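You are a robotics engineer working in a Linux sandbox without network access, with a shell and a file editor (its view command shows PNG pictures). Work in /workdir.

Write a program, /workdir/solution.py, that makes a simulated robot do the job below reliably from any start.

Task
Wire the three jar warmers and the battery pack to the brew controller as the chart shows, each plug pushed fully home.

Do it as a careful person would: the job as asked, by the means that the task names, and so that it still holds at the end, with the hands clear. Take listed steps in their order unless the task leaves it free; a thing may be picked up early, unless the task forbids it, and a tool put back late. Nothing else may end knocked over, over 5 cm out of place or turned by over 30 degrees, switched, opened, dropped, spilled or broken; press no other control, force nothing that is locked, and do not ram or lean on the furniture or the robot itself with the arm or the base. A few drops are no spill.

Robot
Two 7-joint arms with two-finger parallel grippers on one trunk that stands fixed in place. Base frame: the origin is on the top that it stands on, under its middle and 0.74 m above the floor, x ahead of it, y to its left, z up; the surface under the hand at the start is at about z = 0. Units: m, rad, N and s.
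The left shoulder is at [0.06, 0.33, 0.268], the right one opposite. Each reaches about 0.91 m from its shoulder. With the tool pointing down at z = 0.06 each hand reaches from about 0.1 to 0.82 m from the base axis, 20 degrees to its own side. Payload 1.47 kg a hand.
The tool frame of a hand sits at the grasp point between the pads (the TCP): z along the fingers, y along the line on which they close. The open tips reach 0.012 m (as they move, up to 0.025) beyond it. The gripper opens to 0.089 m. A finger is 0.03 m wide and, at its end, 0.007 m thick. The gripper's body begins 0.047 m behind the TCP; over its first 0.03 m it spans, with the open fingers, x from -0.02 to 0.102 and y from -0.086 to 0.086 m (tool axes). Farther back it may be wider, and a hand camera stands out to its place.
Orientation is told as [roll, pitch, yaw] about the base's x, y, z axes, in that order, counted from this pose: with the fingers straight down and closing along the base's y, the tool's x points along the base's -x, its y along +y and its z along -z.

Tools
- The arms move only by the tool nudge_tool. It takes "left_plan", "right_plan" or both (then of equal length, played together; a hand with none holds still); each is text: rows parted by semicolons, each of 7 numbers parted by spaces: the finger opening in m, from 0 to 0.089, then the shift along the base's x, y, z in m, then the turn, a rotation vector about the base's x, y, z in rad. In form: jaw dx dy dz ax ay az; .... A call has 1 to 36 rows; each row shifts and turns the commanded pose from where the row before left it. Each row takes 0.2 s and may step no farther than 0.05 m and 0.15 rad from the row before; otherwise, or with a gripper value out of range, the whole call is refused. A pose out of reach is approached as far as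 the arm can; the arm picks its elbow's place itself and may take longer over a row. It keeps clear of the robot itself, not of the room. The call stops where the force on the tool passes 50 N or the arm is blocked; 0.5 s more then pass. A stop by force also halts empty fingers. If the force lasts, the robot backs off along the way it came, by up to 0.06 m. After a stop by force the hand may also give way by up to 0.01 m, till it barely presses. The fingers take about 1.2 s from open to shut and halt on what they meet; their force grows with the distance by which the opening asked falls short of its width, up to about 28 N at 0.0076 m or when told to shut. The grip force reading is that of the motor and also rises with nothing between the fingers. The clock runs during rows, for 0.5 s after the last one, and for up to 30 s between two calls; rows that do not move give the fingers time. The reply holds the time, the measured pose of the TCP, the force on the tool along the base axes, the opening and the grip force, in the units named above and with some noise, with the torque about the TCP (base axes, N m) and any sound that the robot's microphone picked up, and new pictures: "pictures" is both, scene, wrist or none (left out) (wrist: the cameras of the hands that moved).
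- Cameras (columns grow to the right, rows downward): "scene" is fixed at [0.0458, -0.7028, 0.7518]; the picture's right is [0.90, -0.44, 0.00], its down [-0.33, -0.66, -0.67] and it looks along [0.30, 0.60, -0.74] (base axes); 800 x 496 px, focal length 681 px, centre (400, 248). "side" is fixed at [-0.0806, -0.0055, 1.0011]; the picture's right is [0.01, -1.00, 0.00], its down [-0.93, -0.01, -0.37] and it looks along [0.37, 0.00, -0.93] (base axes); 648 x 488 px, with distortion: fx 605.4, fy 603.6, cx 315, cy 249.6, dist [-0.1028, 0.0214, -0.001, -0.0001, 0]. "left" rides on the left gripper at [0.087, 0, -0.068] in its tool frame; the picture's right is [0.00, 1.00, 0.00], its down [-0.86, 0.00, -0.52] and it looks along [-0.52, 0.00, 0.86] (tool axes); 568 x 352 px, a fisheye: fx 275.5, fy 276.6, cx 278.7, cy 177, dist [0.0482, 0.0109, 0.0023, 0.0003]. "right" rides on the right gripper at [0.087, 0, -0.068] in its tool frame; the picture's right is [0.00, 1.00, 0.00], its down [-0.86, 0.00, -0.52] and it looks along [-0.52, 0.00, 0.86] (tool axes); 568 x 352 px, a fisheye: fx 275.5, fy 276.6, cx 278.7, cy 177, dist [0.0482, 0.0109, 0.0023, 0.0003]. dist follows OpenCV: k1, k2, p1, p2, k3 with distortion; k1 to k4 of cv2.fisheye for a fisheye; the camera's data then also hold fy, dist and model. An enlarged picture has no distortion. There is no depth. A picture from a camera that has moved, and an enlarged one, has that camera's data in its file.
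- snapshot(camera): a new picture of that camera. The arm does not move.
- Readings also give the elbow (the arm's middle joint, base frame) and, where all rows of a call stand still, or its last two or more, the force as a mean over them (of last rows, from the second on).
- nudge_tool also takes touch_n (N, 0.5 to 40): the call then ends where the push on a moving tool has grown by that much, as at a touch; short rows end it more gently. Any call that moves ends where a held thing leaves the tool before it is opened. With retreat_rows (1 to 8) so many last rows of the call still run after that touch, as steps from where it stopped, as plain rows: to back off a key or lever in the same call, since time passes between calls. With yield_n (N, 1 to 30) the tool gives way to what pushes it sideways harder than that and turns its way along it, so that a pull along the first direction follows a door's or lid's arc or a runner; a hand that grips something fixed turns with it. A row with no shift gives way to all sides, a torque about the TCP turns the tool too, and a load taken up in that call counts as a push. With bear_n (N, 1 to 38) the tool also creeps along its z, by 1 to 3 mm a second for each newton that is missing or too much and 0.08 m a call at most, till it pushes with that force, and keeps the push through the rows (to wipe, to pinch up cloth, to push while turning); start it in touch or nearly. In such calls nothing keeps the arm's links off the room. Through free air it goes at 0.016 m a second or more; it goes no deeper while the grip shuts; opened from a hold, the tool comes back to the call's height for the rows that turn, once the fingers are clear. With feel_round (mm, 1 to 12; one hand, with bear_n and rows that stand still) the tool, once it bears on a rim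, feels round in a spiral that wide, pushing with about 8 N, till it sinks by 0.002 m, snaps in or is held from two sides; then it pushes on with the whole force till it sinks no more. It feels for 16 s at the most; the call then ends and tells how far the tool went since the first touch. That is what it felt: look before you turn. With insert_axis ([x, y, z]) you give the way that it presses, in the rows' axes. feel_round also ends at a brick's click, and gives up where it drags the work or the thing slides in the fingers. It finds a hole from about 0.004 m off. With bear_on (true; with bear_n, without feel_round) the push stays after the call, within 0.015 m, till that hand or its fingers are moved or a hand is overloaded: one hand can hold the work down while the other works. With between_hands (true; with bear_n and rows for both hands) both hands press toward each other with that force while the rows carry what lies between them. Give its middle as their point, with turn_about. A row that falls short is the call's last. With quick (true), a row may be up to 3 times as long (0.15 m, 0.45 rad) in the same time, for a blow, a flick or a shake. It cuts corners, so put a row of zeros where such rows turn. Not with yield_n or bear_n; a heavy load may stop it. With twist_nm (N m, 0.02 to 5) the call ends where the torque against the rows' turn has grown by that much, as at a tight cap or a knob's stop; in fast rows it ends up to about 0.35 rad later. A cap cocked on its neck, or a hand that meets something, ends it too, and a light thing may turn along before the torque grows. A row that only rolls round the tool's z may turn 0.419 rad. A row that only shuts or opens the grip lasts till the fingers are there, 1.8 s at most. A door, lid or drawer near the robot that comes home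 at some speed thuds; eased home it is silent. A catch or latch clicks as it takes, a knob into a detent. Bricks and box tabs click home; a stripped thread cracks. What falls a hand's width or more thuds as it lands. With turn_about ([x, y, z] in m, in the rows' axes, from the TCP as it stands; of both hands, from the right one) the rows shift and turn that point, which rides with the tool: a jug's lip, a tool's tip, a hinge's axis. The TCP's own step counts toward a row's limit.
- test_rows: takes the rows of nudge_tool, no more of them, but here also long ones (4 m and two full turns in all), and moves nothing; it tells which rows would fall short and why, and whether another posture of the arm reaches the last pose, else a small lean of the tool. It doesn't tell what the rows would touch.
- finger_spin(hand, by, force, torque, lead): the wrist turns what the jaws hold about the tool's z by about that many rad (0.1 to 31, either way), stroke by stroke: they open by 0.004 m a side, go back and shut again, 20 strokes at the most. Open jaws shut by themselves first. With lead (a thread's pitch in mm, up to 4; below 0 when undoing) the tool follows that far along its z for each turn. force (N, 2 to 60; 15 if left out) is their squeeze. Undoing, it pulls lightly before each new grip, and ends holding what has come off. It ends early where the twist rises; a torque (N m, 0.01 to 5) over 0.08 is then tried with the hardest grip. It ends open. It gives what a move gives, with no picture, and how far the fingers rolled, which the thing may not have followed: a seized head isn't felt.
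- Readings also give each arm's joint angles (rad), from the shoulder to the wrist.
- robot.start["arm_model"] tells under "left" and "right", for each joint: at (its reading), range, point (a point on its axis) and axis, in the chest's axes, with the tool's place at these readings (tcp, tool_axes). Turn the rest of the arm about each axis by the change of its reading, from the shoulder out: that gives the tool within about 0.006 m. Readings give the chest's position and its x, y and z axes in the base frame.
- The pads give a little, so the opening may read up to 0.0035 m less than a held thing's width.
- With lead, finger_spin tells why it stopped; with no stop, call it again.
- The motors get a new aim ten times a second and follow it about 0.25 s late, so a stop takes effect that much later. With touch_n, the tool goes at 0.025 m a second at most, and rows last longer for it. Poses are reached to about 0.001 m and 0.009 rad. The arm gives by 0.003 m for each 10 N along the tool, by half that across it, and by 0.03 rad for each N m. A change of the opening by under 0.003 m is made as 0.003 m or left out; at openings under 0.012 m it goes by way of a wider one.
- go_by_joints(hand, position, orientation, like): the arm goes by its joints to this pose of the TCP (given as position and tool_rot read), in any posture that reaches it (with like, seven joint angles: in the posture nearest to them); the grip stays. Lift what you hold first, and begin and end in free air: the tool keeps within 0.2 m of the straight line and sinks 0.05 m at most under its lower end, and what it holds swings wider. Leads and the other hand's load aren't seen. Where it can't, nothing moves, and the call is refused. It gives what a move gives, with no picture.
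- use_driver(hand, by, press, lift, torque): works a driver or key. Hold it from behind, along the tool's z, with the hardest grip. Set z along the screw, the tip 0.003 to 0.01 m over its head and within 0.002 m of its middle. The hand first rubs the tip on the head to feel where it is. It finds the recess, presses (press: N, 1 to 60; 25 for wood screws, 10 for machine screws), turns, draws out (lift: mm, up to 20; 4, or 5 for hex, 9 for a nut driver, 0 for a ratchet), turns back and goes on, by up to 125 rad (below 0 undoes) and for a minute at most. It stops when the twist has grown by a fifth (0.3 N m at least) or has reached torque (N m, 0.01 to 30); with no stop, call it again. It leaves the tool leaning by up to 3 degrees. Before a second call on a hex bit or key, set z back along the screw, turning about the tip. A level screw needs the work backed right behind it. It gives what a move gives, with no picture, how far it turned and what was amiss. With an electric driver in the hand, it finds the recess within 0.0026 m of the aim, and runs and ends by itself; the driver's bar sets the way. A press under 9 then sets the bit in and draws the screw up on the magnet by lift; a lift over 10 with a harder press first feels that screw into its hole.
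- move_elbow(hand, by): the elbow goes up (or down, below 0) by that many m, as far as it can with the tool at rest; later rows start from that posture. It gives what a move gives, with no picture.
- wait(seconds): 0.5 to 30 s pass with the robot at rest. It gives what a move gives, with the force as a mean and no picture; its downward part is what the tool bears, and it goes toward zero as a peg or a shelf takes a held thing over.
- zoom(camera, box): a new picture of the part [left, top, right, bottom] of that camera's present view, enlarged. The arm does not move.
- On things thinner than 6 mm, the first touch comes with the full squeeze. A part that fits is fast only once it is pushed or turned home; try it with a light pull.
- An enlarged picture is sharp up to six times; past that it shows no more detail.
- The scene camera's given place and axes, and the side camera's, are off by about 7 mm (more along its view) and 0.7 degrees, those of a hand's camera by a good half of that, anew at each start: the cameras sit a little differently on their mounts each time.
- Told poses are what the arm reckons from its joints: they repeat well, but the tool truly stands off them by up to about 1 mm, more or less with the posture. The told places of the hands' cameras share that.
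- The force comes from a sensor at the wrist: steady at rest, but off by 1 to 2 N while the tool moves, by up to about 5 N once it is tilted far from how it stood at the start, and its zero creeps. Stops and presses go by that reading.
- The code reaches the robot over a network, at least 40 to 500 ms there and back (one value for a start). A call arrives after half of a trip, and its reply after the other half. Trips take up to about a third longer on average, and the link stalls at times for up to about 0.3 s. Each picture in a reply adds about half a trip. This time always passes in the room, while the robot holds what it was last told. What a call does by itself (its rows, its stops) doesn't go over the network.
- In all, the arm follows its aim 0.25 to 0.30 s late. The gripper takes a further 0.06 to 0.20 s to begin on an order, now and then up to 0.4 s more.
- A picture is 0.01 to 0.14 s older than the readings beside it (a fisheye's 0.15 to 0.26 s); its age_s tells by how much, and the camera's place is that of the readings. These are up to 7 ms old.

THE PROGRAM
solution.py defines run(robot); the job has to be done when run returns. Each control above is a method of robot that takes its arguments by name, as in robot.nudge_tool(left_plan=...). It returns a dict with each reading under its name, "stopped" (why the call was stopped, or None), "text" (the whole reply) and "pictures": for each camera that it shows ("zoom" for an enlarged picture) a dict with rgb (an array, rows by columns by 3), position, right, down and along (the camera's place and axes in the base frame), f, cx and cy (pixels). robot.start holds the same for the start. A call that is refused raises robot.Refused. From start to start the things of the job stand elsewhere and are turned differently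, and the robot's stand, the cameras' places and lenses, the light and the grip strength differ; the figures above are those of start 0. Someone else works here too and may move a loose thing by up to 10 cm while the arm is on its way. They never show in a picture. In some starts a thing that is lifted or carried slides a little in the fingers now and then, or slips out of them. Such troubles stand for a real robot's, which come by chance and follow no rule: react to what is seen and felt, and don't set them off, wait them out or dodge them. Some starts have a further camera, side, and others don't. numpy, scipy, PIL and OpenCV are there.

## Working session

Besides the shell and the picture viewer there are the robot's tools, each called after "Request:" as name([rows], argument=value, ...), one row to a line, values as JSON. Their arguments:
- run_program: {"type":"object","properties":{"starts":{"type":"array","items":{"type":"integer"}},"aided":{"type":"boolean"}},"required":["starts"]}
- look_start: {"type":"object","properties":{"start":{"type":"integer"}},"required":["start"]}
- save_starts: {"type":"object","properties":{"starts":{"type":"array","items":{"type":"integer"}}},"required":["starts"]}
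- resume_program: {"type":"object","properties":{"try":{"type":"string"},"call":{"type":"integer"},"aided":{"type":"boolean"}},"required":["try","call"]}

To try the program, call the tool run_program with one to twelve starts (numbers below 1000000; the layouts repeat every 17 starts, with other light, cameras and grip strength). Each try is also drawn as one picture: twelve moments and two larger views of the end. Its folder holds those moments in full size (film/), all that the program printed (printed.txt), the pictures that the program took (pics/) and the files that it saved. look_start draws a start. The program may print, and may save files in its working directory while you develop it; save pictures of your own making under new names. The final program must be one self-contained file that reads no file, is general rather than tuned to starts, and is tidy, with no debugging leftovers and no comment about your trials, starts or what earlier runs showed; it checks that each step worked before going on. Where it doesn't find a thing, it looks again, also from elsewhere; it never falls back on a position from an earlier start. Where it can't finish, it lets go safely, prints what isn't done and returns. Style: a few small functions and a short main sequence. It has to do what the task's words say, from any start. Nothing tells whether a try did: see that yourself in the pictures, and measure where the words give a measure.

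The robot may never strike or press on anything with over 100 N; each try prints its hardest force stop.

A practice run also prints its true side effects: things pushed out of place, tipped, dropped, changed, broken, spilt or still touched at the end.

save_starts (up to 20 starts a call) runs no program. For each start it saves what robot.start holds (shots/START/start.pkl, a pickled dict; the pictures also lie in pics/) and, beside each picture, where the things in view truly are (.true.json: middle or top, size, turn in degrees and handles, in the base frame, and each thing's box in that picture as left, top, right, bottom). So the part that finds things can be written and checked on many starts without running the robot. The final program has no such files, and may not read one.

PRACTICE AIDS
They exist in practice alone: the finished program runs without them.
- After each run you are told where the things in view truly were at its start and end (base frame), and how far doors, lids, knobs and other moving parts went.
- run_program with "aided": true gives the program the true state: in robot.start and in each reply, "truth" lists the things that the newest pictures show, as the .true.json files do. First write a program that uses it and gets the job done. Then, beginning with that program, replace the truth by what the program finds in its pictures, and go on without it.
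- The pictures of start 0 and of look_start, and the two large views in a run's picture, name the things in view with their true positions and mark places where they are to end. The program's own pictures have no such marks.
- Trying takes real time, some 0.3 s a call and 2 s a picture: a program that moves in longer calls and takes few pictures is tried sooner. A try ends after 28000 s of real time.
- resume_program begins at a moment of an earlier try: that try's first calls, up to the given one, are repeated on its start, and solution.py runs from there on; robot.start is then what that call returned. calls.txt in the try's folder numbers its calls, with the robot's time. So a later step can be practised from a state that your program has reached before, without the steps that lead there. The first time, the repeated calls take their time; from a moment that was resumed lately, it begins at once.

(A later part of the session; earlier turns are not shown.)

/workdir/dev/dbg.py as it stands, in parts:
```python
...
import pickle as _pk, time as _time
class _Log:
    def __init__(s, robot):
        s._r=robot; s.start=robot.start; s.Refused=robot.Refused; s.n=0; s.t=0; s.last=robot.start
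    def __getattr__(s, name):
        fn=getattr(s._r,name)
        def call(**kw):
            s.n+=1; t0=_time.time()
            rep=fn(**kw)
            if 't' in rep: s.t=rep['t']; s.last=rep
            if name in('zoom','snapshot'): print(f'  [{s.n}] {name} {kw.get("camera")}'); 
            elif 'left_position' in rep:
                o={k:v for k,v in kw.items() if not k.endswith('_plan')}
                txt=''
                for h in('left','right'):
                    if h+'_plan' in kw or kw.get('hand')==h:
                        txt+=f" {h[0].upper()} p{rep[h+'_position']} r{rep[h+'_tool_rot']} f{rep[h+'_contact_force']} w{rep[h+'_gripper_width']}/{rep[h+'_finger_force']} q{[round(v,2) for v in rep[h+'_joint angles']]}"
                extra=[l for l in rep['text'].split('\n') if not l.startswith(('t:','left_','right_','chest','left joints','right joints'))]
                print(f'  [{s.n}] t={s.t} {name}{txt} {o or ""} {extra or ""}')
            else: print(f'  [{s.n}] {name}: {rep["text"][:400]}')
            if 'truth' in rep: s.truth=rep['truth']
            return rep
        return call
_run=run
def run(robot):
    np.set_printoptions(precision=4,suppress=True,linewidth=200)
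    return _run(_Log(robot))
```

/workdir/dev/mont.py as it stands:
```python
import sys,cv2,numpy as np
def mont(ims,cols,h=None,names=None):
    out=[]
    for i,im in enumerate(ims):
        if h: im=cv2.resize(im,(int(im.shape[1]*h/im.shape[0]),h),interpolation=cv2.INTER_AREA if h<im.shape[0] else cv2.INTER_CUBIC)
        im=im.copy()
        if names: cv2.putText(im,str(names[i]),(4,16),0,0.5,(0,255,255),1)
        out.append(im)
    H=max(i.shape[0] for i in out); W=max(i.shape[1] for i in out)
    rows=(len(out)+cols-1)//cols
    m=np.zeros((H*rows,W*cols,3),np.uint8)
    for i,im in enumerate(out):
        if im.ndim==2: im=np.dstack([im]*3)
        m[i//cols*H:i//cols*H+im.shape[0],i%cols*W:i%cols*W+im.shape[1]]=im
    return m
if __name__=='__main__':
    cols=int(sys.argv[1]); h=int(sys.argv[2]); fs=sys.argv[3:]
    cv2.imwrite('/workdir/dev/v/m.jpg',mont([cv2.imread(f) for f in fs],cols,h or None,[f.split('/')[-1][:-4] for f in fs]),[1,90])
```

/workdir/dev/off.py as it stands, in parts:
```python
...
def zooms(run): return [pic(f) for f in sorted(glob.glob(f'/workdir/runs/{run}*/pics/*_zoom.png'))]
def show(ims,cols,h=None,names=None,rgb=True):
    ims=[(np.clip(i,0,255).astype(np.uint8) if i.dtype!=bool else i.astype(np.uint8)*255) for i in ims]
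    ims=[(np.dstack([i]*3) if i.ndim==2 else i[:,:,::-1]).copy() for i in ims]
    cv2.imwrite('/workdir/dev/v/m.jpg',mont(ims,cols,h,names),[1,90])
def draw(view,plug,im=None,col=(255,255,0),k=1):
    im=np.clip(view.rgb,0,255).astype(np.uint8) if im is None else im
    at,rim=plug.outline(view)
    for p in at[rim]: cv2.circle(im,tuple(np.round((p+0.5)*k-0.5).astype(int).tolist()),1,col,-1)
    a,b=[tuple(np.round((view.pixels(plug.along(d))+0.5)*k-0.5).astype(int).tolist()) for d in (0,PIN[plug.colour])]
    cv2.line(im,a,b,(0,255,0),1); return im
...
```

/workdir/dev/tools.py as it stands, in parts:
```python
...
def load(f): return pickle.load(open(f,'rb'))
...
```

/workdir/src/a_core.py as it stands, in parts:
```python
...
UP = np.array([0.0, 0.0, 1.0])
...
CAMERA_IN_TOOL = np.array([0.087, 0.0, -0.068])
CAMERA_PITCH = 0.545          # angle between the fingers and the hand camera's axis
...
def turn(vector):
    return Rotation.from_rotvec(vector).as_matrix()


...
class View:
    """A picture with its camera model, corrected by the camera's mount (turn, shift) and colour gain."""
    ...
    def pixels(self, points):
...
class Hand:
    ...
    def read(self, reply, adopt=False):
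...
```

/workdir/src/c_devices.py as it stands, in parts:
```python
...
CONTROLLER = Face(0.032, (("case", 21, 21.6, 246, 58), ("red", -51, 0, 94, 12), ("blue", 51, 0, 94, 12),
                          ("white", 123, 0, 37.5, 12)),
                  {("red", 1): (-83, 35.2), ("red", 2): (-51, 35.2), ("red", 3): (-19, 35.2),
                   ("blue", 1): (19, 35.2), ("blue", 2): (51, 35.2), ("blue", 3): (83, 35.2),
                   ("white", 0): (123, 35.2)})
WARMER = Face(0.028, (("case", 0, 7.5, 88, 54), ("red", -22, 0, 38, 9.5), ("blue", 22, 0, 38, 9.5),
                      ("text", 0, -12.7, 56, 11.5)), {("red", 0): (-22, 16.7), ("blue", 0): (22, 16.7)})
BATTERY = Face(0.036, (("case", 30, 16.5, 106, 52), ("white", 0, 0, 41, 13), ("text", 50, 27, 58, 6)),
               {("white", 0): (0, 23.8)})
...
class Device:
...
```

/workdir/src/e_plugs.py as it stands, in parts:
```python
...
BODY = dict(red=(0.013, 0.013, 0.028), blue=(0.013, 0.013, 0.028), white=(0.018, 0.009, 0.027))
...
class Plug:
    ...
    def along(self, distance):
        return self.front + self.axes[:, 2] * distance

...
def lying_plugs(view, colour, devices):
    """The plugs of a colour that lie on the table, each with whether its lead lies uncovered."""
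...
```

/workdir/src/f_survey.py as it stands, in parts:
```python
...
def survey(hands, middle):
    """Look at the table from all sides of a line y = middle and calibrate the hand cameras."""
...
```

```bash
cd /workdir && python - <<'E'
s=open('/workdir/dev/dbg.py').read()
s=s.replace("class _Log:",'''_out=open('log.txt','w',buffering=1)
def print(*a,**k): _out.write(' '.join(str(x) for x in a)+'\\n')
class _Log:''')
s=s.replace("    return _run(_Log(robot))","""    try: return _run(_Log(robot))
    except Exception:
        import traceback; print(traceback.format_exc()); raise""")
open('/workdir/dev/dbg.py','w').write(s)
E
cat >> dev/off.py <<'E'
def run9(s,name='009'):
    S=pickle.load(open(f'/workdir/runs/{name}_start{s}/survey.pkl','rb')); z=zooms(f'{name}_start{s}')
    own=[0,1]*6+[0]*(len(z)-16)+[0,1,0,1]
    ds=[Device(f,*d) for f,d in zip((CONTROLLER,BATTERY,WARMER,WARMER,WARMER),S['devices'])]
    return [View(p,S['mounts'][o],S['gains'][o]) for p,o in zip(z,own)],ds,S
E
cat > /tmp/a.py <<'E'
exec(open('/workdir/dev/off.py').read())
ims=[];big=[]
for s in (0,23,26,30,31,32,33):
    va,ds,S=run9(s)
    print(s,len(va),[round(np.mean([p[2] for p in d.sockets.values()])*1000,1) for d in ds],((np.array([d.origin for d in ds[1:]])-ds[0].origin)[:,:2]*1000).round(1).tolist())
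    for k in (0,1):
        v=va[4+k]; A=np.column_stack([v.picture[n] for n in('right','down','along')])
        T=A@turn(-UP*np.pi/2)@turn([0,CAMERA_PITCH,0]); tcp=v.picture['position']-T@CAMERA_IN_TOOL
        row=[]
        for sy in (-1,1):
            c=v.pixels(tcp+T@[0.015,0.0445*sy,0.012]); z=5
            im=cv2.warpAffine(np.clip(v.rgb*1.3,0,255),np.array([[z,0,55-z*c[0]],[0,z,55-z*c[1]]]),(110,110)); cv2.circle(im,(55,55),2,(255,255,0),-1); ims.append(im)
    txt=''
    for v in va[-4:]:
        im=np.clip(v.rgb,0,255).astype(np.uint8); txt+=' |'
        for c in BODY:
            for p,free in lying_plugs(v,c,ds):
                draw(v,p,im); txt+=f' {c[0]}{int(free)}'+(str((p.along(-0.014 if c=="red" else -0.0115)[:2]*1000).round().astype(int)) if s==31 else '')
        if s in (26,31): big.append(im)
    print('   ',txt)
show(ims,14); os.rename('dev/v/m.jpg','dev/v/m2.jpg'); show(big,4,400)
E
python /tmp/a.py
```

```text
0 17 [np.float64(32.3), np.float64(34.9), np.float64(28.7), np.float64(28.3), np.float64(27.9)] [[-0.5, -257.2], [113.2, -139.1], [113.9, -21.5], [114.5, 95.4]]
     | r0 r1 r1 b1 b1 b1 b1 | r1 r1 b1 b1 w1 w1 | r1 r1 b1 b1 b1 b1 | r1 r1 b1 b1 w1 w1
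23 17 [np.float64(31.7), np.float64(34.5), np.float64(28.0), np.float64(28.3), np.float64(28.1)] [[2.3, -257.7], [114.6, 98.0], [115.5, -137.4], [114.9, -19.1]]
     | r0 b1 b1 b1 b1 | r0 b1 b1 w1 w1 | r1 r1 b1 b1 b1 b1 | r1 r1 b1 b1 w1 w1
26 17 [np.float64(32.8), np.float64(35.3), np.float64(28.7), np.float64(28.9), np.float64(28.9)] [[1.6, -258.6], [114.4, -20.4], [114.9, -138.9], [113.9, 97.5]]
     | r1 r1 r1 r1 b1 b1 b1 b1 | r1 r1 b1 b1 w1 w1 | r1 r1 b1 b1 b1 b1 | r1 r1 b1 b1 w1 w1
30 17 [np.float64(31.9), np.float64(34.4), np.float64(27.6), np.float64(28.1), np.float64(27.9)] [[1.2, -258.9], [114.9, -138.9], [114.3, 97.5], [114.6, -20.6]]
     | r0 r1 r1 b1 b1 b1 b1 | b0 b0 w1 w1 | r1 r1 r0 b1 b1 b1 b1 | r1 r1 b1 b1 w1 w1
31 17 [np.float64(31.9), np.float64(33.3), np.float64(28.0), np.float64(28.1), np.float64(28.2)] [[0.9, -258.2], [114.2, -137.5], [113.8, -20.8], [113.6, 96.4]]
     | r1[360  62] r1[320  64] r0[126 105] b1[417 126] b1[378 127] b1[280  97] b1[243  83] | r0[ 331 -369] b0[ 475 -381] b0[ 437 -390] w1[ 296 -370] w1[ 256 -370] | r1[360  62] r1[321  63] b1[418 126] b1[378 126] b1[281  96] b1[243  82] | b1[ 476 -382] b1[ 438 -391] w0[ 346 -300] w0[ 295 -370] w0[ 255 -372]
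32 17 [np.float64(32.7), np.float64(34.2), np.float64(29.2), np.float64(28.6), np.float64(28.7)] [[0.1, -259.3], [113.8, -138.9], [114.4, 96.6], [114.2, -21.4]]
     | r1 r1 r1 r1 b0 b1 b1 | r0 b0 b0 w0 | r1 r1 r1 r1 b1 b1 b1 b1 | r1 r1 b0 b0 w1 w1
33 17 [np.float64(31.7), np.float64(33.9), np.float64(27.6), np.float64(28.3), np.float64(27.8)] [[-1.6, -260.6], [115.0, 95.4], [113.4, -140.6], [114.3, -22.7]]
     | r0 b1 b1 b1 b1 | r0 b1 b1 w1 w1 | r1 r1 b1 b1 b1 b1 | r1 r1 b1 b1 w1 w1
```

View /workdir/dev/v/m.jpg

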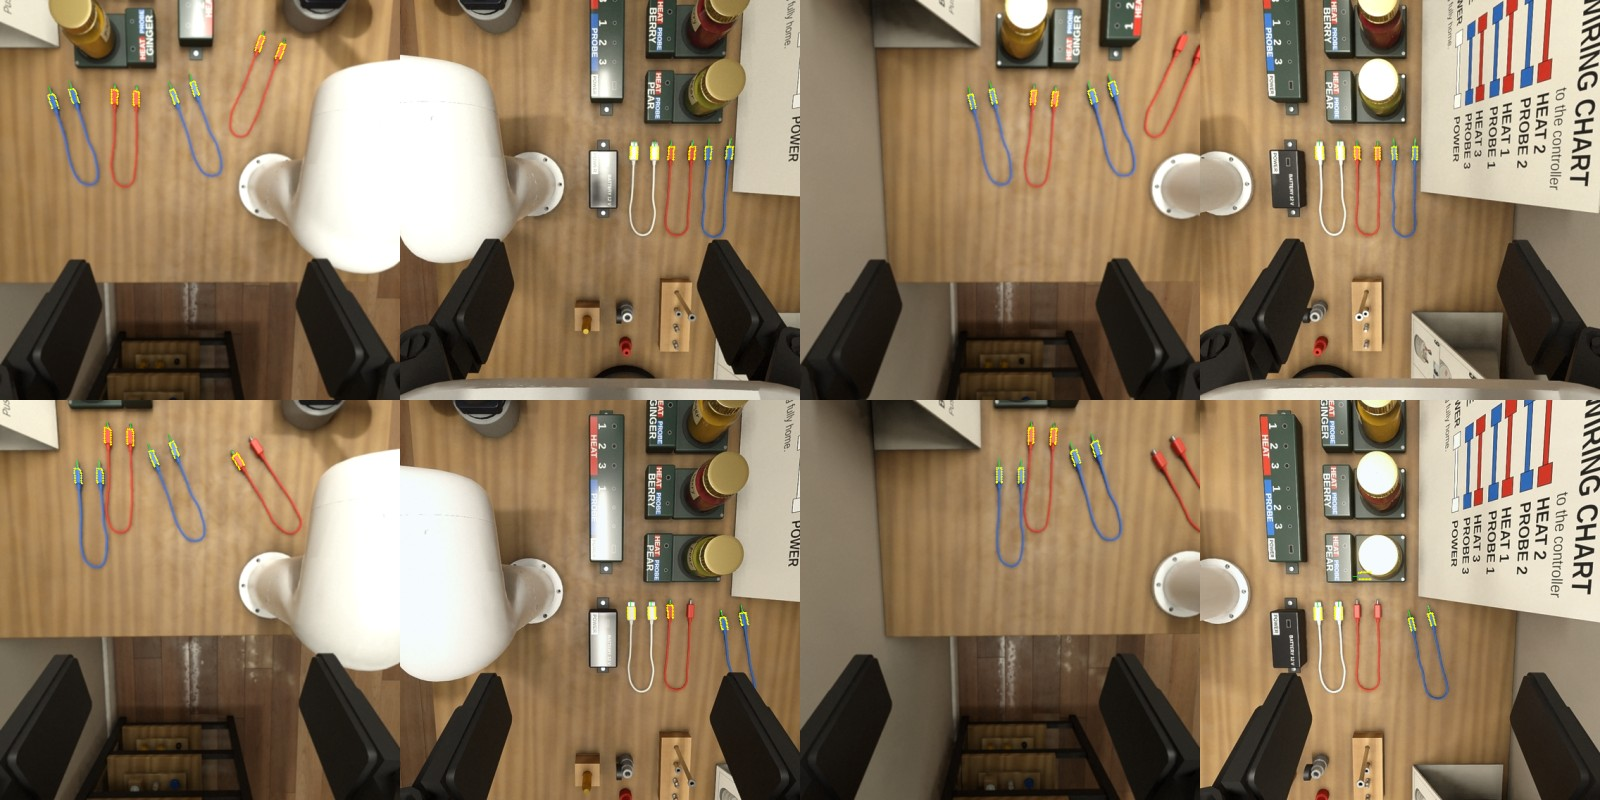

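View /workdir/dev/v/m2.jpg

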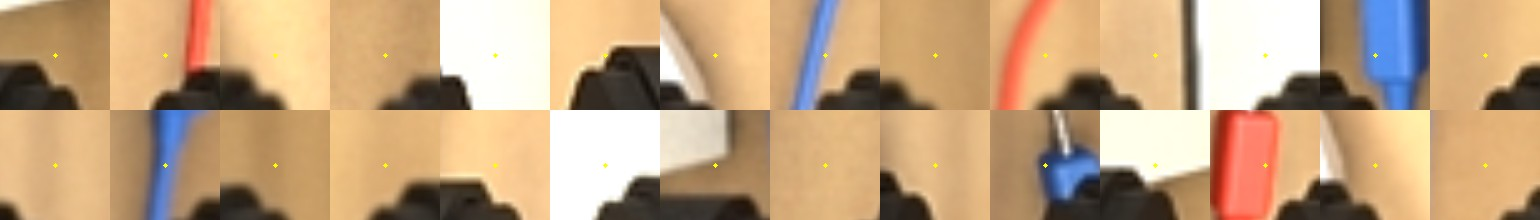

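```bash
cd /workdir; ls; ls dev src; cat src/a_core.py src/b_calib.py
```

```text
__pycache__
dev
pics
runs
shots
solution.py
src
start0
dev:
dbg.py
e1.py
e2.py
e3.py
e4.py
e5.py
e6.py
k1.py
kin.py
lib0.py
mk.sh
mont.py
mounts7.pkl
off.py
t1.py
tools.py
v

src:
a_core.py
b_calib.py
c_devices.py
d_chart.py
e_plugs.py
f_survey.py
"""Wire the jar warmers and the battery pack to the brew controller as the chart shows."""
import itertools
from dataclasses import dataclass

import cv2
import numpy as np
from scipy.ndimage import map_coordinates
from scipy.optimize import least_squares
from scipy.spatial.transform import Rotation

UP = np.array([0.0, 0.0, 1.0])
TOOL_DOWN = np.diag([-1.0, 1.0, -1.0])
CAMERA_IN_TOOL = np.array([0.087, 0.0, -0.068])
CAMERA_PITCH = 0.545          # angle between the fingers and the hand camera's axis


class Trouble(Exception):
    """A step did not work."""


def unit(v):
    return v / np.linalg.norm(v, axis=-1, keepdims=True)


def turn(vector):
    return Rotation.from_rotvec(vector).as_matrix()


def heading(angle):
    return np.array([np.cos(angle), np.sin(angle), 0.0])


def wrap(angle):
    return (angle + np.pi) % (2 * np.pi) - np.pi


def attitude(angles):
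    """Tool axes for [roll, pitch, yaw]."""
    return Rotation.from_euler("xyz", angles).as_matrix() @ TOOL_DOWN


# ---------------------------------------------------------------- cameras

class View:
    """A picture with its camera model, corrected by the camera's mount (turn, shift) and colour gain."""

    def __init__(self, picture, mount=np.zeros(6), gain=np.ones(3)):
        self.picture = picture
        self.rgb = np.float32(picture["rgb"] * gain)
        told = np.column_stack([picture["right"], picture["down"], picture["along"]])
        told = Rotation.from_matrix(told).as_matrix()
        self.axes = told @ turn(mount[:3])
        self.origin = np.asarray(picture["position"]) + told @ mount[3:]
        self.focal = np.array([picture["f"], picture.get("fy", picture["f"])])
        self.centre = np.array([picture["cx"], picture["cy"]]) - 0.5
        self.fisheye = picture["dist"] if picture.get("model") == "fisheye" else None

    def _stretch(self, angle):
        return 1 + sum(k * angle ** (2 * i + 2) for i, k in enumerate(self.fisheye))

    def pixels(self, points):
        local = (np.asarray(points) - self.origin) @ self.axes
        if self.fisheye is None:
            flat = local[..., :2] / np.maximum(local[..., 2:], 1e-4)
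        else:
            radius = np.linalg.norm(local[..., :2], axis=-1, keepdims=True) + 1e-12
            angle = np.arctan2(radius, local[..., 2:])
            flat = local[..., :2] / radius * angle * self._stretch(angle)
        return flat * self.focal + self.centre

    def rays(self, pixels):
        flat = (np.asarray(pixels, float) - self.centre) / self.focal
        depth = np.ones_like(flat[..., :1])
        if self.fisheye is not None:
            radius = angle = np.linalg.norm(flat, axis=-1, keepdims=True) + 1e-12
            for _ in range(8):
                angle = radius / self._stretch(angle)
            flat, depth = flat / radius * np.sin(angle), np.cos(angle)
        return unit(np.concatenate([flat, depth], -1)) @ self.axes.T

    def sample(self, points):
        """The colours at which a grid of points appears; black outside the picture."""
        at = np.clip(self.pixels(points), -9, 9999).astype(np.float32)
        return cv2.remap(self.rgb, at[..., 0], at[..., 1], cv2.INTER_LINEAR)


# ---------------------------------------------------------------- arms

class Hand:
    """One arm, with the pose last commanded and the last readings."""

    def __init__(self, robot, name):
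        self.robot, self.name = robot, name
        self.side = 1 if name == "left" else -1
        self.mount, self.gain = np.zeros(6), np.ones(3)
        self.lens = View(robot.start["pictures"][name])
        self.angles = np.zeros(3)
        self.read(robot.start, adopt=True)
        self.jaw = min(self.width, 0.089)

    def read(self, reply, adopt=False):
        self.measured = np.array(reply[self.name + "_position"])
        self.axes = attitude(reply[self.name + "_tool_rot"])
        self.width = reply[self.name + "_gripper_width"]
        self.force = np.array(reply[self.name + "_contact_force"])
        if adopt:
            self.position = self.measured
            self.angles = self.angles + wrap(np.array(reply[self.name + "_tool_rot"]) - self.angles)

    def rows(self, position, angles, jaw, count):
        """Rows to a pose, easing in and out so that a hanging plug stays still."""
        share = np.linspace(0, 1, count + 1)
        if count > 3:
            share = share - np.sin(2 * np.pi * share) / (2 * np.pi)
        places = self.position + np.outer(share, position - self.position)
        turns = Rotation.from_euler("xyz", self.angles + np.outer(share, angles - self.angles))
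        steps = np.hstack([np.diff(places, axis=0), (turns[1:] * turns[:-1].inv()).as_rotvec()])
        return [" ".join(f"{v:.5f}" for v in (jaw, *step)) for step in steps]

    def go(self, position=None, angles=None, jaw=None, **options):
        return move([(self, position, angles, jaw)], **options)

    def rest(self):
        """To the waiting place, with the elbow up and the wrist free to turn either way."""
        self.position, self.angles = np.array([0.33, 0.3 * self.side, 0.36]), UP * self.side * np.pi / 2
        self.read(self.robot.go_by_joints(hand=self.name, position=self.position.tolist(), orientation=self.angles.tolist(),
                                          like=[0.1, -0.7, 0, 2.3, 0, 1.55, -1.45]), adopt=True)

    def look(self, point=None, field=0.62):
        """An enlarged picture round a point, field rad to each side."""
        self.lens = View(self.lens.picture | self.camera_pose(), self.mount)
        height, width = self.lens.rgb.shape[:2]
        half = min(field * self.lens.focal[0], height / 2)
        middle = self.lens.centre if point is None else self.lens.pixels(point)
        x, y = np.clip(middle, half, [width - half, height - half])
        box = [int(x - half), int(y - half), int(x + half), int(y + half)]
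        return View(self.robot.zoom(camera=self.name, box=box)["pictures"]["zoom"], self.mount, self.gain)

    def camera_pose(self):
        right, down, along = (self.axes @ turn([0, -CAMERA_PITCH, 0]) @ turn(UP * np.pi / 2)).T
        return dict(position=self.measured + self.axes @ CAMERA_IN_TOOL, right=right, down=down, along=along)


def move(goals, seconds=0.0, **options):
    """Take hands together to their goals (hand, position, angles, jaw); None keeps a value."""
    goals = [(hand, hand.position if p is None else np.array(p, float),
              hand.angles if a is None else np.array(a, float), hand.jaw if j is None else j)
             for hand, p, a, j in goals]
    need = max(max(np.linalg.norm(p - hand.position) / 0.024, np.linalg.norm(a - hand.angles) / 0.065)
               for hand, p, a, _ in goals)
    count = int(np.ceil(max(need, seconds / 0.2, 1)))
    plans = {hand.name + "_plan": hand.rows(p, a, j, count) for hand, p, a, j in goals}
    for first in range(0, count, 36):
        reply = goals[0][0].robot.nudge_tool(
            **{key: "; ".join(rows[first:first + 36]) for key, rows in plans.items()}, **options)
        if reply["stopped"]:
            break
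    short = False
    for hand, p, a, j in goals:
        hand.position, hand.angles, hand.jaw = p, a, j
        hand.read(reply)
        astray = np.linalg.norm(hand.measured - p) > 0.005 or np.abs(hand.axes - attitude(a)).max() > 0.04
        hand.read(reply, adopt=astray or bool(reply["stopped"]))
        short |= astray
    if short and not options:
        raise Trouble(f"a hand fell short of its goal ({reply['stopped']})")
    return reply


def camera_over(eye, target, yaw):
    """The tool pose that puts the hand camera at eye, tipped toward target in the plane of that yaw."""
    sight = np.asarray(target, float) - eye
    angles = np.array([0, CAMERA_PITCH - np.arctan2(sight @ heading(yaw), -sight[2]), yaw])
    return eye - attitude(angles) @ CAMERA_IN_TOOL, angles


# ---------------------------------------------------------------- maps and calibration

class Patch:
    """A level rectangle of the room as a picture: up is the direction `facing`, as a reader sees it."""

    def __init__(self, middle, facing, depth, width, step):
        self.step, self.shape = step, (int(depth / step), int(width / step))
        self.right, self.down = heading(facing - np.pi / 2) * step, -heading(facing) * step
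        self.corner = middle - (self.right * (self.shape[1] - 1) + self.down * (self.shape[0] - 1)) / 2
        self.points = self.place(np.dstack(np.meshgrid(np.arange(self.shape[1]), np.arange(self.shape[0]))))

    def place(self, pixels):
        pixels = np.asarray(pixels, float)
        return self.corner + pixels[..., :1] * self.right + pixels[..., 1:] * self.down


def unhidden(view, points):
    """Which points are inside the picture and clear of the open fingers."""
    at = view.pixels(points)
    inside = ((at > 2) & (at < np.array(view.rgb.shape[1::-1]) - 3)).all(-1)
    across, down = np.moveaxis((at - view.centre) / view.focal, -1, 0)
    return inside & ((down < 0.15) | (np.abs(across) < 0.3))


def grey(rgb):
    return rgb.astype(np.float32).mean(-1)


def blur(image, sigma):
    return cv2.GaussianBlur(image.astype(np.float32), (0, 0), sigma)


def coloured(rgb, colour):
    """How much each pixel is of a lead's colour or of the table's: above 0 where it is."""
    red, green, blue = np.moveaxis(blur(rgb, 0.7) + 8, -1, 0)
    cool, ruddy = (blue - red) / (blue + red), (red - green) / (red + green)
    tests = dict(red=(ruddy - 0.25, 0.2 - (green - blue) / (green + blue)), blue=(cool - 0.08,),
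                 white=(cool + 0.135, 0.12 - cool, 0.3 * np.log(blue / 115)),
                 wood=(-0.15 - cool, 0.25 - ruddy, 0.3 * np.log(red / 50)))
    return np.min(tests[colour], 0)


def balance(views):
    """The gain that gives the table top its usual colour in a camera's views."""
    points = Patch(np.array([0.2, 0, 0]), 0, 0.4, 0.9, 0.01).points
    return np.array(PAINT["wood"]) / np.median(np.vstack([view.sample(points)[unhidden(view, points)] for view in views]), 0)


def meet(origins, rays, weights=None):
    """The point nearest to rays (..., view, 3) and each ray's miss, as an angle."""
    across = np.eye(3) - rays[..., :, None] * rays[..., None, :]
    if weights is not None:
        across = across * weights[..., None, None]
    point = np.linalg.solve(across.sum(-3) + 1e-9 * np.eye(3), (across @ origins[..., None]).sum(-3))[..., 0]
    return point, (across @ unit(point[..., None, :] - origins)[..., None])[..., 0]


def peak(scores):
    """The highest score and its place (column, row), to a fraction of a pixel."""
    row, column = np.array(np.unravel_index(scores[1:-1, 1:-1].argmax(), np.array(scores.shape) - 2)) + 1
    lines = scores[row, column - 1:column + 2], scores[row - 1:row + 2, column]
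    shift = [np.clip((a - c) / min(2 * (a - 2 * b + c), -1e-9), -0.5, 0.5) for a, b, c in lines]
    return scores[row, column], np.array([column, row]) + shift


def track_corners(views, half=9, reach=18):
    """Pixels (corner, view, 2) of corners followed through the views, NaN where not found."""
    patch = Patch(np.array([0.29, -0.04, 0.025]), 0, 0.42, 0.8, 0.0008)
    maps = [blur(np.sqrt(grey(view.sample(patch.points))), 0.8) for view in views]
    tracks, wide = [], half + reach
    for source, origin in zip(maps, views):
        mask = cv2.erode(unhidden(origin, patch.points).astype(np.uint8), np.ones((2 * wide + 1,) * 2), borderValue=0)
        for x, y in cv2.goodFeaturesToTrack(source, 70, 0.03, 12, mask=mask, blockSize=9)[:, 0].astype(int):
            mark = source[y - half:y + half + 1, x - half:x + half + 1]
            found = np.full((len(views), 2), np.nan)
            for k, view in enumerate(views):
                area = maps[k][y - wide:y + wide + 1, x - wide:x + wide + 1]
                score, at = peak(cv2.matchTemplate(area, mark, cv2.TM_CCOEFF_NORMED))
                point = patch.place(at + [x - reach, y - reach])
                if score > 0.88 and unhidden(view, point):
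                    found[k] = view.pixels(point)
            if np.isfinite(found[:, 0]).sum() >= 3:
                tracks.append(found)
    return np.array(tracks)


def fit_mounts(views, owners):
    """How each hand's camera sits off its told place, from things seen in many views."""
    tracks = track_corners(views)
    seen = np.isfinite(tracks[..., 0]).astype(float)
    local = np.stack([view.rays(np.nan_to_num(tracks[:, k])) @ view.axes for k, view in enumerate(views)], 1)
    axes, origins = np.array([view.axes for view in views]), np.array([view.origin for view in views])

    def misses(mounts):
        each = mounts.reshape(-1, 6)[owners]
        rays = np.einsum("vij,nvj->nvi", axes @ turn(each[:, :3]), local)
        return meet(origins + np.einsum("vij,vj->vi", axes, each[:, 3:]), rays, seen)[1]

    mounts = np.zeros(12)
    for tolerance in (0.006, 0.003, 0.002):
        mounts = least_squares(lambda m: np.append(misses(m)[seen > 0], m * 0.05), mounts,
                               loss="cauchy", f_scale=tolerance / 3, x_scale=0.005).x
        for _ in range(3):
            miss = np.linalg.norm(misses(mounts), axis=2)
            seen[(miss > tolerance) & (miss == miss.max(1, keepdims=True))] = 0
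        seen[seen.sum(1) < 3] = 0
    if min(seen[:, owners == k].sum() for k in (0, 1)) < 100:
        raise Trouble("too few marks were seen to calibrate the hand cameras")
    return mounts.reshape(-1, 6)
```

```bash
cd /workdir; cat src/c_devices.py src/d_chart.py
```

```text
# ---------------------------------------------------------------- devices

PAINT = dict(wood=(150, 120, 86), case=(55, 62, 58), red=(190, 75, 65), blue=(85, 115, 190),
             white=(190, 190, 180), text=(125, 130, 125))
RINGS = dict(red=(7.3, 7.3), blue=(5.3, 5.3), white=(14.0, 6.5))


@dataclass
class Face:
    """A device's top in mm, x to the right and y to the back: boxes (paint, x, y, width, depth), sockets."""
    height: float
    boxes: tuple
    sockets: dict


CONTROLLER = Face(0.032, (("case", 21, 21.6, 246, 58), ("red", -51, 0, 94, 12), ("blue", 51, 0, 94, 12),
                          ("white", 123, 0, 37.5, 12)),
                  {("red", 1): (-83, 35.2), ("red", 2): (-51, 35.2), ("red", 3): (-19, 35.2),
                   ("blue", 1): (19, 35.2), ("blue", 2): (51, 35.2), ("blue", 3): (83, 35.2),
                   ("white", 0): (123, 35.2)})
WARMER = Face(0.028, (("case", 0, 7.5, 88, 54), ("red", -22, 0, 38, 9.5), ("blue", 22, 0, 38, 9.5),
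                      ("text", 0, -12.7, 56, 11.5)), {("red", 0): (-22, 16.7), ("blue", 0): (22, 16.7)})
BATTERY = Face(0.036, (("case", 30, 16.5, 106, 52), ("white", 0, 0, 41, 13), ("text", 50, 27, 58, 6)),
               {("white", 0): (0, 23.8)})


@dataclass
class Device:
    face: Face
    origin: np.ndarray
    facing: float
    sockets: dict = None

    def spot(self, right, back):
        return self.origin + (heading(self.facing - np.pi / 2) * right + heading(self.facing) * back) / 1000

    def outside(self, points, box):
        """How far points lie outside one of the face's boxes, in mm."""
        offset = (points - self.spot(*box[1:3])) * 1000
        return np.maximum(abs(offset @ heading(self.facing - np.pi / 2)) - box[3] / 2,
                          abs(offset @ heading(self.facing)) - box[4] / 2)


def composite(views, points):
    """One map from many views: at each point a colour of middling brightness, so that glare drops out."""
    maps = np.array([view.sample(points) for view in views], np.float32)
    bright = np.where([unhidden(view, points) for view in views], maps.sum(-1), np.inf)
    rank = (np.isfinite(bright).sum(0) * 0.4).astype(int)
    choice = np.take_along_axis(np.argsort(bright, 0), rank[None], 0)
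    return np.take_along_axis(maps, choice[..., None], 0)[0]


def tints(rgb):
    """Colour apart from brightness, which counts for little."""
    red, green, blue = np.moveaxis(rgb.astype(np.float32) + 10, -1, 0)
    total = red + green + blue
    return np.dstack([(red - blue) / total, (red - green) / total, 0.07 * np.log(total)])


def likeness(image, face, facing, step):
    """For each pixel of a map, how well the face fits with the middle of its case there."""
    device, case = Device(face, np.zeros(3), facing), face.boxes[0]
    points = Patch(device.spot(*case[1:3]), 0, case[4] / 1000 + 0.02, case[3] / 1000 + 0.016, step).points
    model = np.full(points.shape, PAINT["wood"], np.float32)
    for box in face.boxes:
        model[device.outside(points, box) < 0] = PAINT[box[0]]
    rows, columns = np.array(model.shape[:2]) // 2
    padded = cv2.copyMakeBorder(image, rows, rows, columns, columns, cv2.BORDER_REPLICATE)
    return cv2.matchTemplate(tints(padded), tints(model), cv2.TM_CCOEFF_NORMED)[:image.shape[0], :image.shape[1]]


def locate_socket(views, guess, facing, colour):
    """The middle of a socket: its light ring is sought in each view and the lines of sight meet."""
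    half = np.array(RINGS[colour]) / 2
    model = Patch(np.zeros(3), 0, (half[1] + 2.5) / 500, (half[0] + 2.5) / 500, 0.00025)
    across, back = abs(model.points[..., 1]) * 1000, abs(model.points[..., 0]) * 1000
    off = np.maximum(across - half[0], back - half[1]) if colour == "white" else np.hypot(across, back) - half[0]
    ring = (np.exp(-(off / 0.7) ** 2) - 0.25 * (off < 0)).astype(np.float32)
    patch = Patch(guess, facing, model.shape[0] * model.step + 0.017, model.shape[1] * model.step + 0.017, model.step)
    sights = []
    for view in views:
        score, at = peak(cv2.matchTemplate(grey(view.sample(patch.points)), ring, cv2.TM_CCOEFF_NORMED))
        if score > 0.55 and unhidden(view, guess):
            sights.append((view.origin, unit(patch.place(at + (np.array(ring.shape[::-1]) - 1) / 2) - view.origin)))
    while len(sights) >= 3:
        point, miss = meet(*map(np.array, zip(*sights)))
        miss = np.linalg.norm(miss, axis=1)
        if miss.max() < 0.003 and abs(point[2] - guess[2]) < 0.006:
            return point
        del sights[miss.argmax()]
    raise Trouble(f"a {colour} socket was not seen clearly")


def find_devices(views):
    """The controller, the battery pack and the three warmers, with their sockets."""
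    patch = Patch(np.array([0.33, -0.05, 0.031]), 0, 0.42, 0.86, 0.0015)
    image, free = composite(views, patch.points), np.ones(patch.shape, bool)
    facings, devices = np.radians(np.arange(-12, 13, 1.5)), []
    for face, count in ((CONTROLLER, 1), (BATTERY, 1), (WARMER, 3)):
        scores = np.array([likeness(image, face, facing, patch.step) for facing in facings])
        for _ in range(count):
            k, row, column = np.unravel_index((scores * free).argmax(), scores.shape)
            device = Device(face, np.append(patch.points[row, column, :2], face.height), facings[k])
            device.origin = device.spot(*-np.array(face.boxes[0][1:3]))
            free &= device.outside(patch.points, face.boxes[0]) > 35
            device.sockets = {key: locate_socket(views, device.spot(*at), device.facing, key[0])
                              for key, at in face.sockets.items()}
            device.origin += np.mean([device.sockets[key] - device.spot(*at) for key, at in face.sockets.items()], 0)
            devices.append(device)
    return devices


# ---------------------------------------------------------------- chart

def words(ink, gap):
    """The words of a line of print (ink from 0 to 1), left to right, each cut to its outline."""
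    columns = np.flatnonzero(ink.max(0) > 0.5)
    found = []
    for run in np.split(columns, np.flatnonzero(np.diff(columns) > gap) + 1) if len(columns) else ():
        word = ink[:, run[0]:run[-1] + 1]
        rows = np.flatnonzero(word.max(1) > 0.5)
        found.append(word[rows[0]:rows[-1] + 1])
    return found


def resemblance(word, views, device, right, back, height):
    """How well a word matches what is printed, height mm tall, at a spot on a device."""
    rows = 24
    columns = rows * word.shape[1] / word.shape[0]
    step = height / 1000 / rows
    points = Patch(device.spot(right, back), device.facing, (rows + 16) * step, (1.15 * columns + 24) * step, step).points
    models = [blur(np.pad(cv2.resize(word, (int(columns * stretch), rows)), ((0, 0), (4, 4))), 0.8)
              for stretch in np.arange(0.85, 1.16, 0.03)]
    maps = [blur(grey(view.sample(points)), 0.8) for view in views]
    return max(cv2.matchTemplate(image, model, cv2.TM_CCOEFF_NORMED).max() for image in maps for model in models)


def chart_rows(rgb, colour):
    """For each lead of a colour drawn on the chart: the name to its left and the number to its right."""
    _, labels, stats, _ = cv2.connectedComponentsWithStats((coloured(rgb, colour) > 0).astype(np.uint8))
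    rows = []
    for k in np.flatnonzero(stats[1:, cv2.CC_STAT_WIDTH] > 50) + 1:
        y, x = np.nonzero(labels == k)
        slope, length = np.polyfit(x, y, 1)[0], np.ptp(x)
        level = y - slope * (x - x.mean())
        if not (4 < length / np.ptp(level) < 11 and np.mean(abs(x - x.mean()) > 0.31 * length) > 0.5):
            continue
        along, down = np.meshgrid(np.arange(-2.4, 1.8, 0.004) * length, np.arange(-0.08, 0.08, 0.004) * length)
        line = cv2.remap(grey(rgb), np.float32(x.mean() + along), np.float32(level.mean() + slope * along + down), 2)
        ink = np.clip(1.4 * (1 - line / np.percentile(line, 80)), 0, 1)
        left, right = words(ink[:, along[0] < -0.55 * length], 9), words(ink[:, along[0] > 0.55 * length], 9)
        if min(len(left), len(right)) >= 2:
            rows.append((left[-2], right[1]))
    return rows


def pair_off(words_read, views, spots):
    """For each word the index of the spot where it is printed, if all fit clearly."""
    table = np.array([[resemblance(word, views, *spot) for spot in spots] for word in words_read])
    if len(table) != len(spots) or len(set(table.argmax(1))) < len(spots) or table.max(1).min() < 0.75:
        raise Trouble("the chart could not be read")
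    return table.argmax(1)


def read_chart(view, views, controller, warmers):
    """The wires that the chart asks for: (colour, warmer, number of the controller's socket)."""
    names = [(warmer, 0, -12.5, 11.5) for warmer in warmers]
    wires = []
    for colour in ("red", "blue"):
        digits = [(controller, CONTROLLER.sockets[colour, n][0], 14.5, 13) for n in (1, 2, 3)]
        rows = chart_rows(np.ascontiguousarray(view.rgb[::-1, ::-1]), colour)
        wires += [(colour, warmers[k], n + 1) for k, n in zip(pair_off([row[0] for row in rows], views, names),
                                                             pair_off([row[1] for row in rows], views, digits))]
    return wires
```

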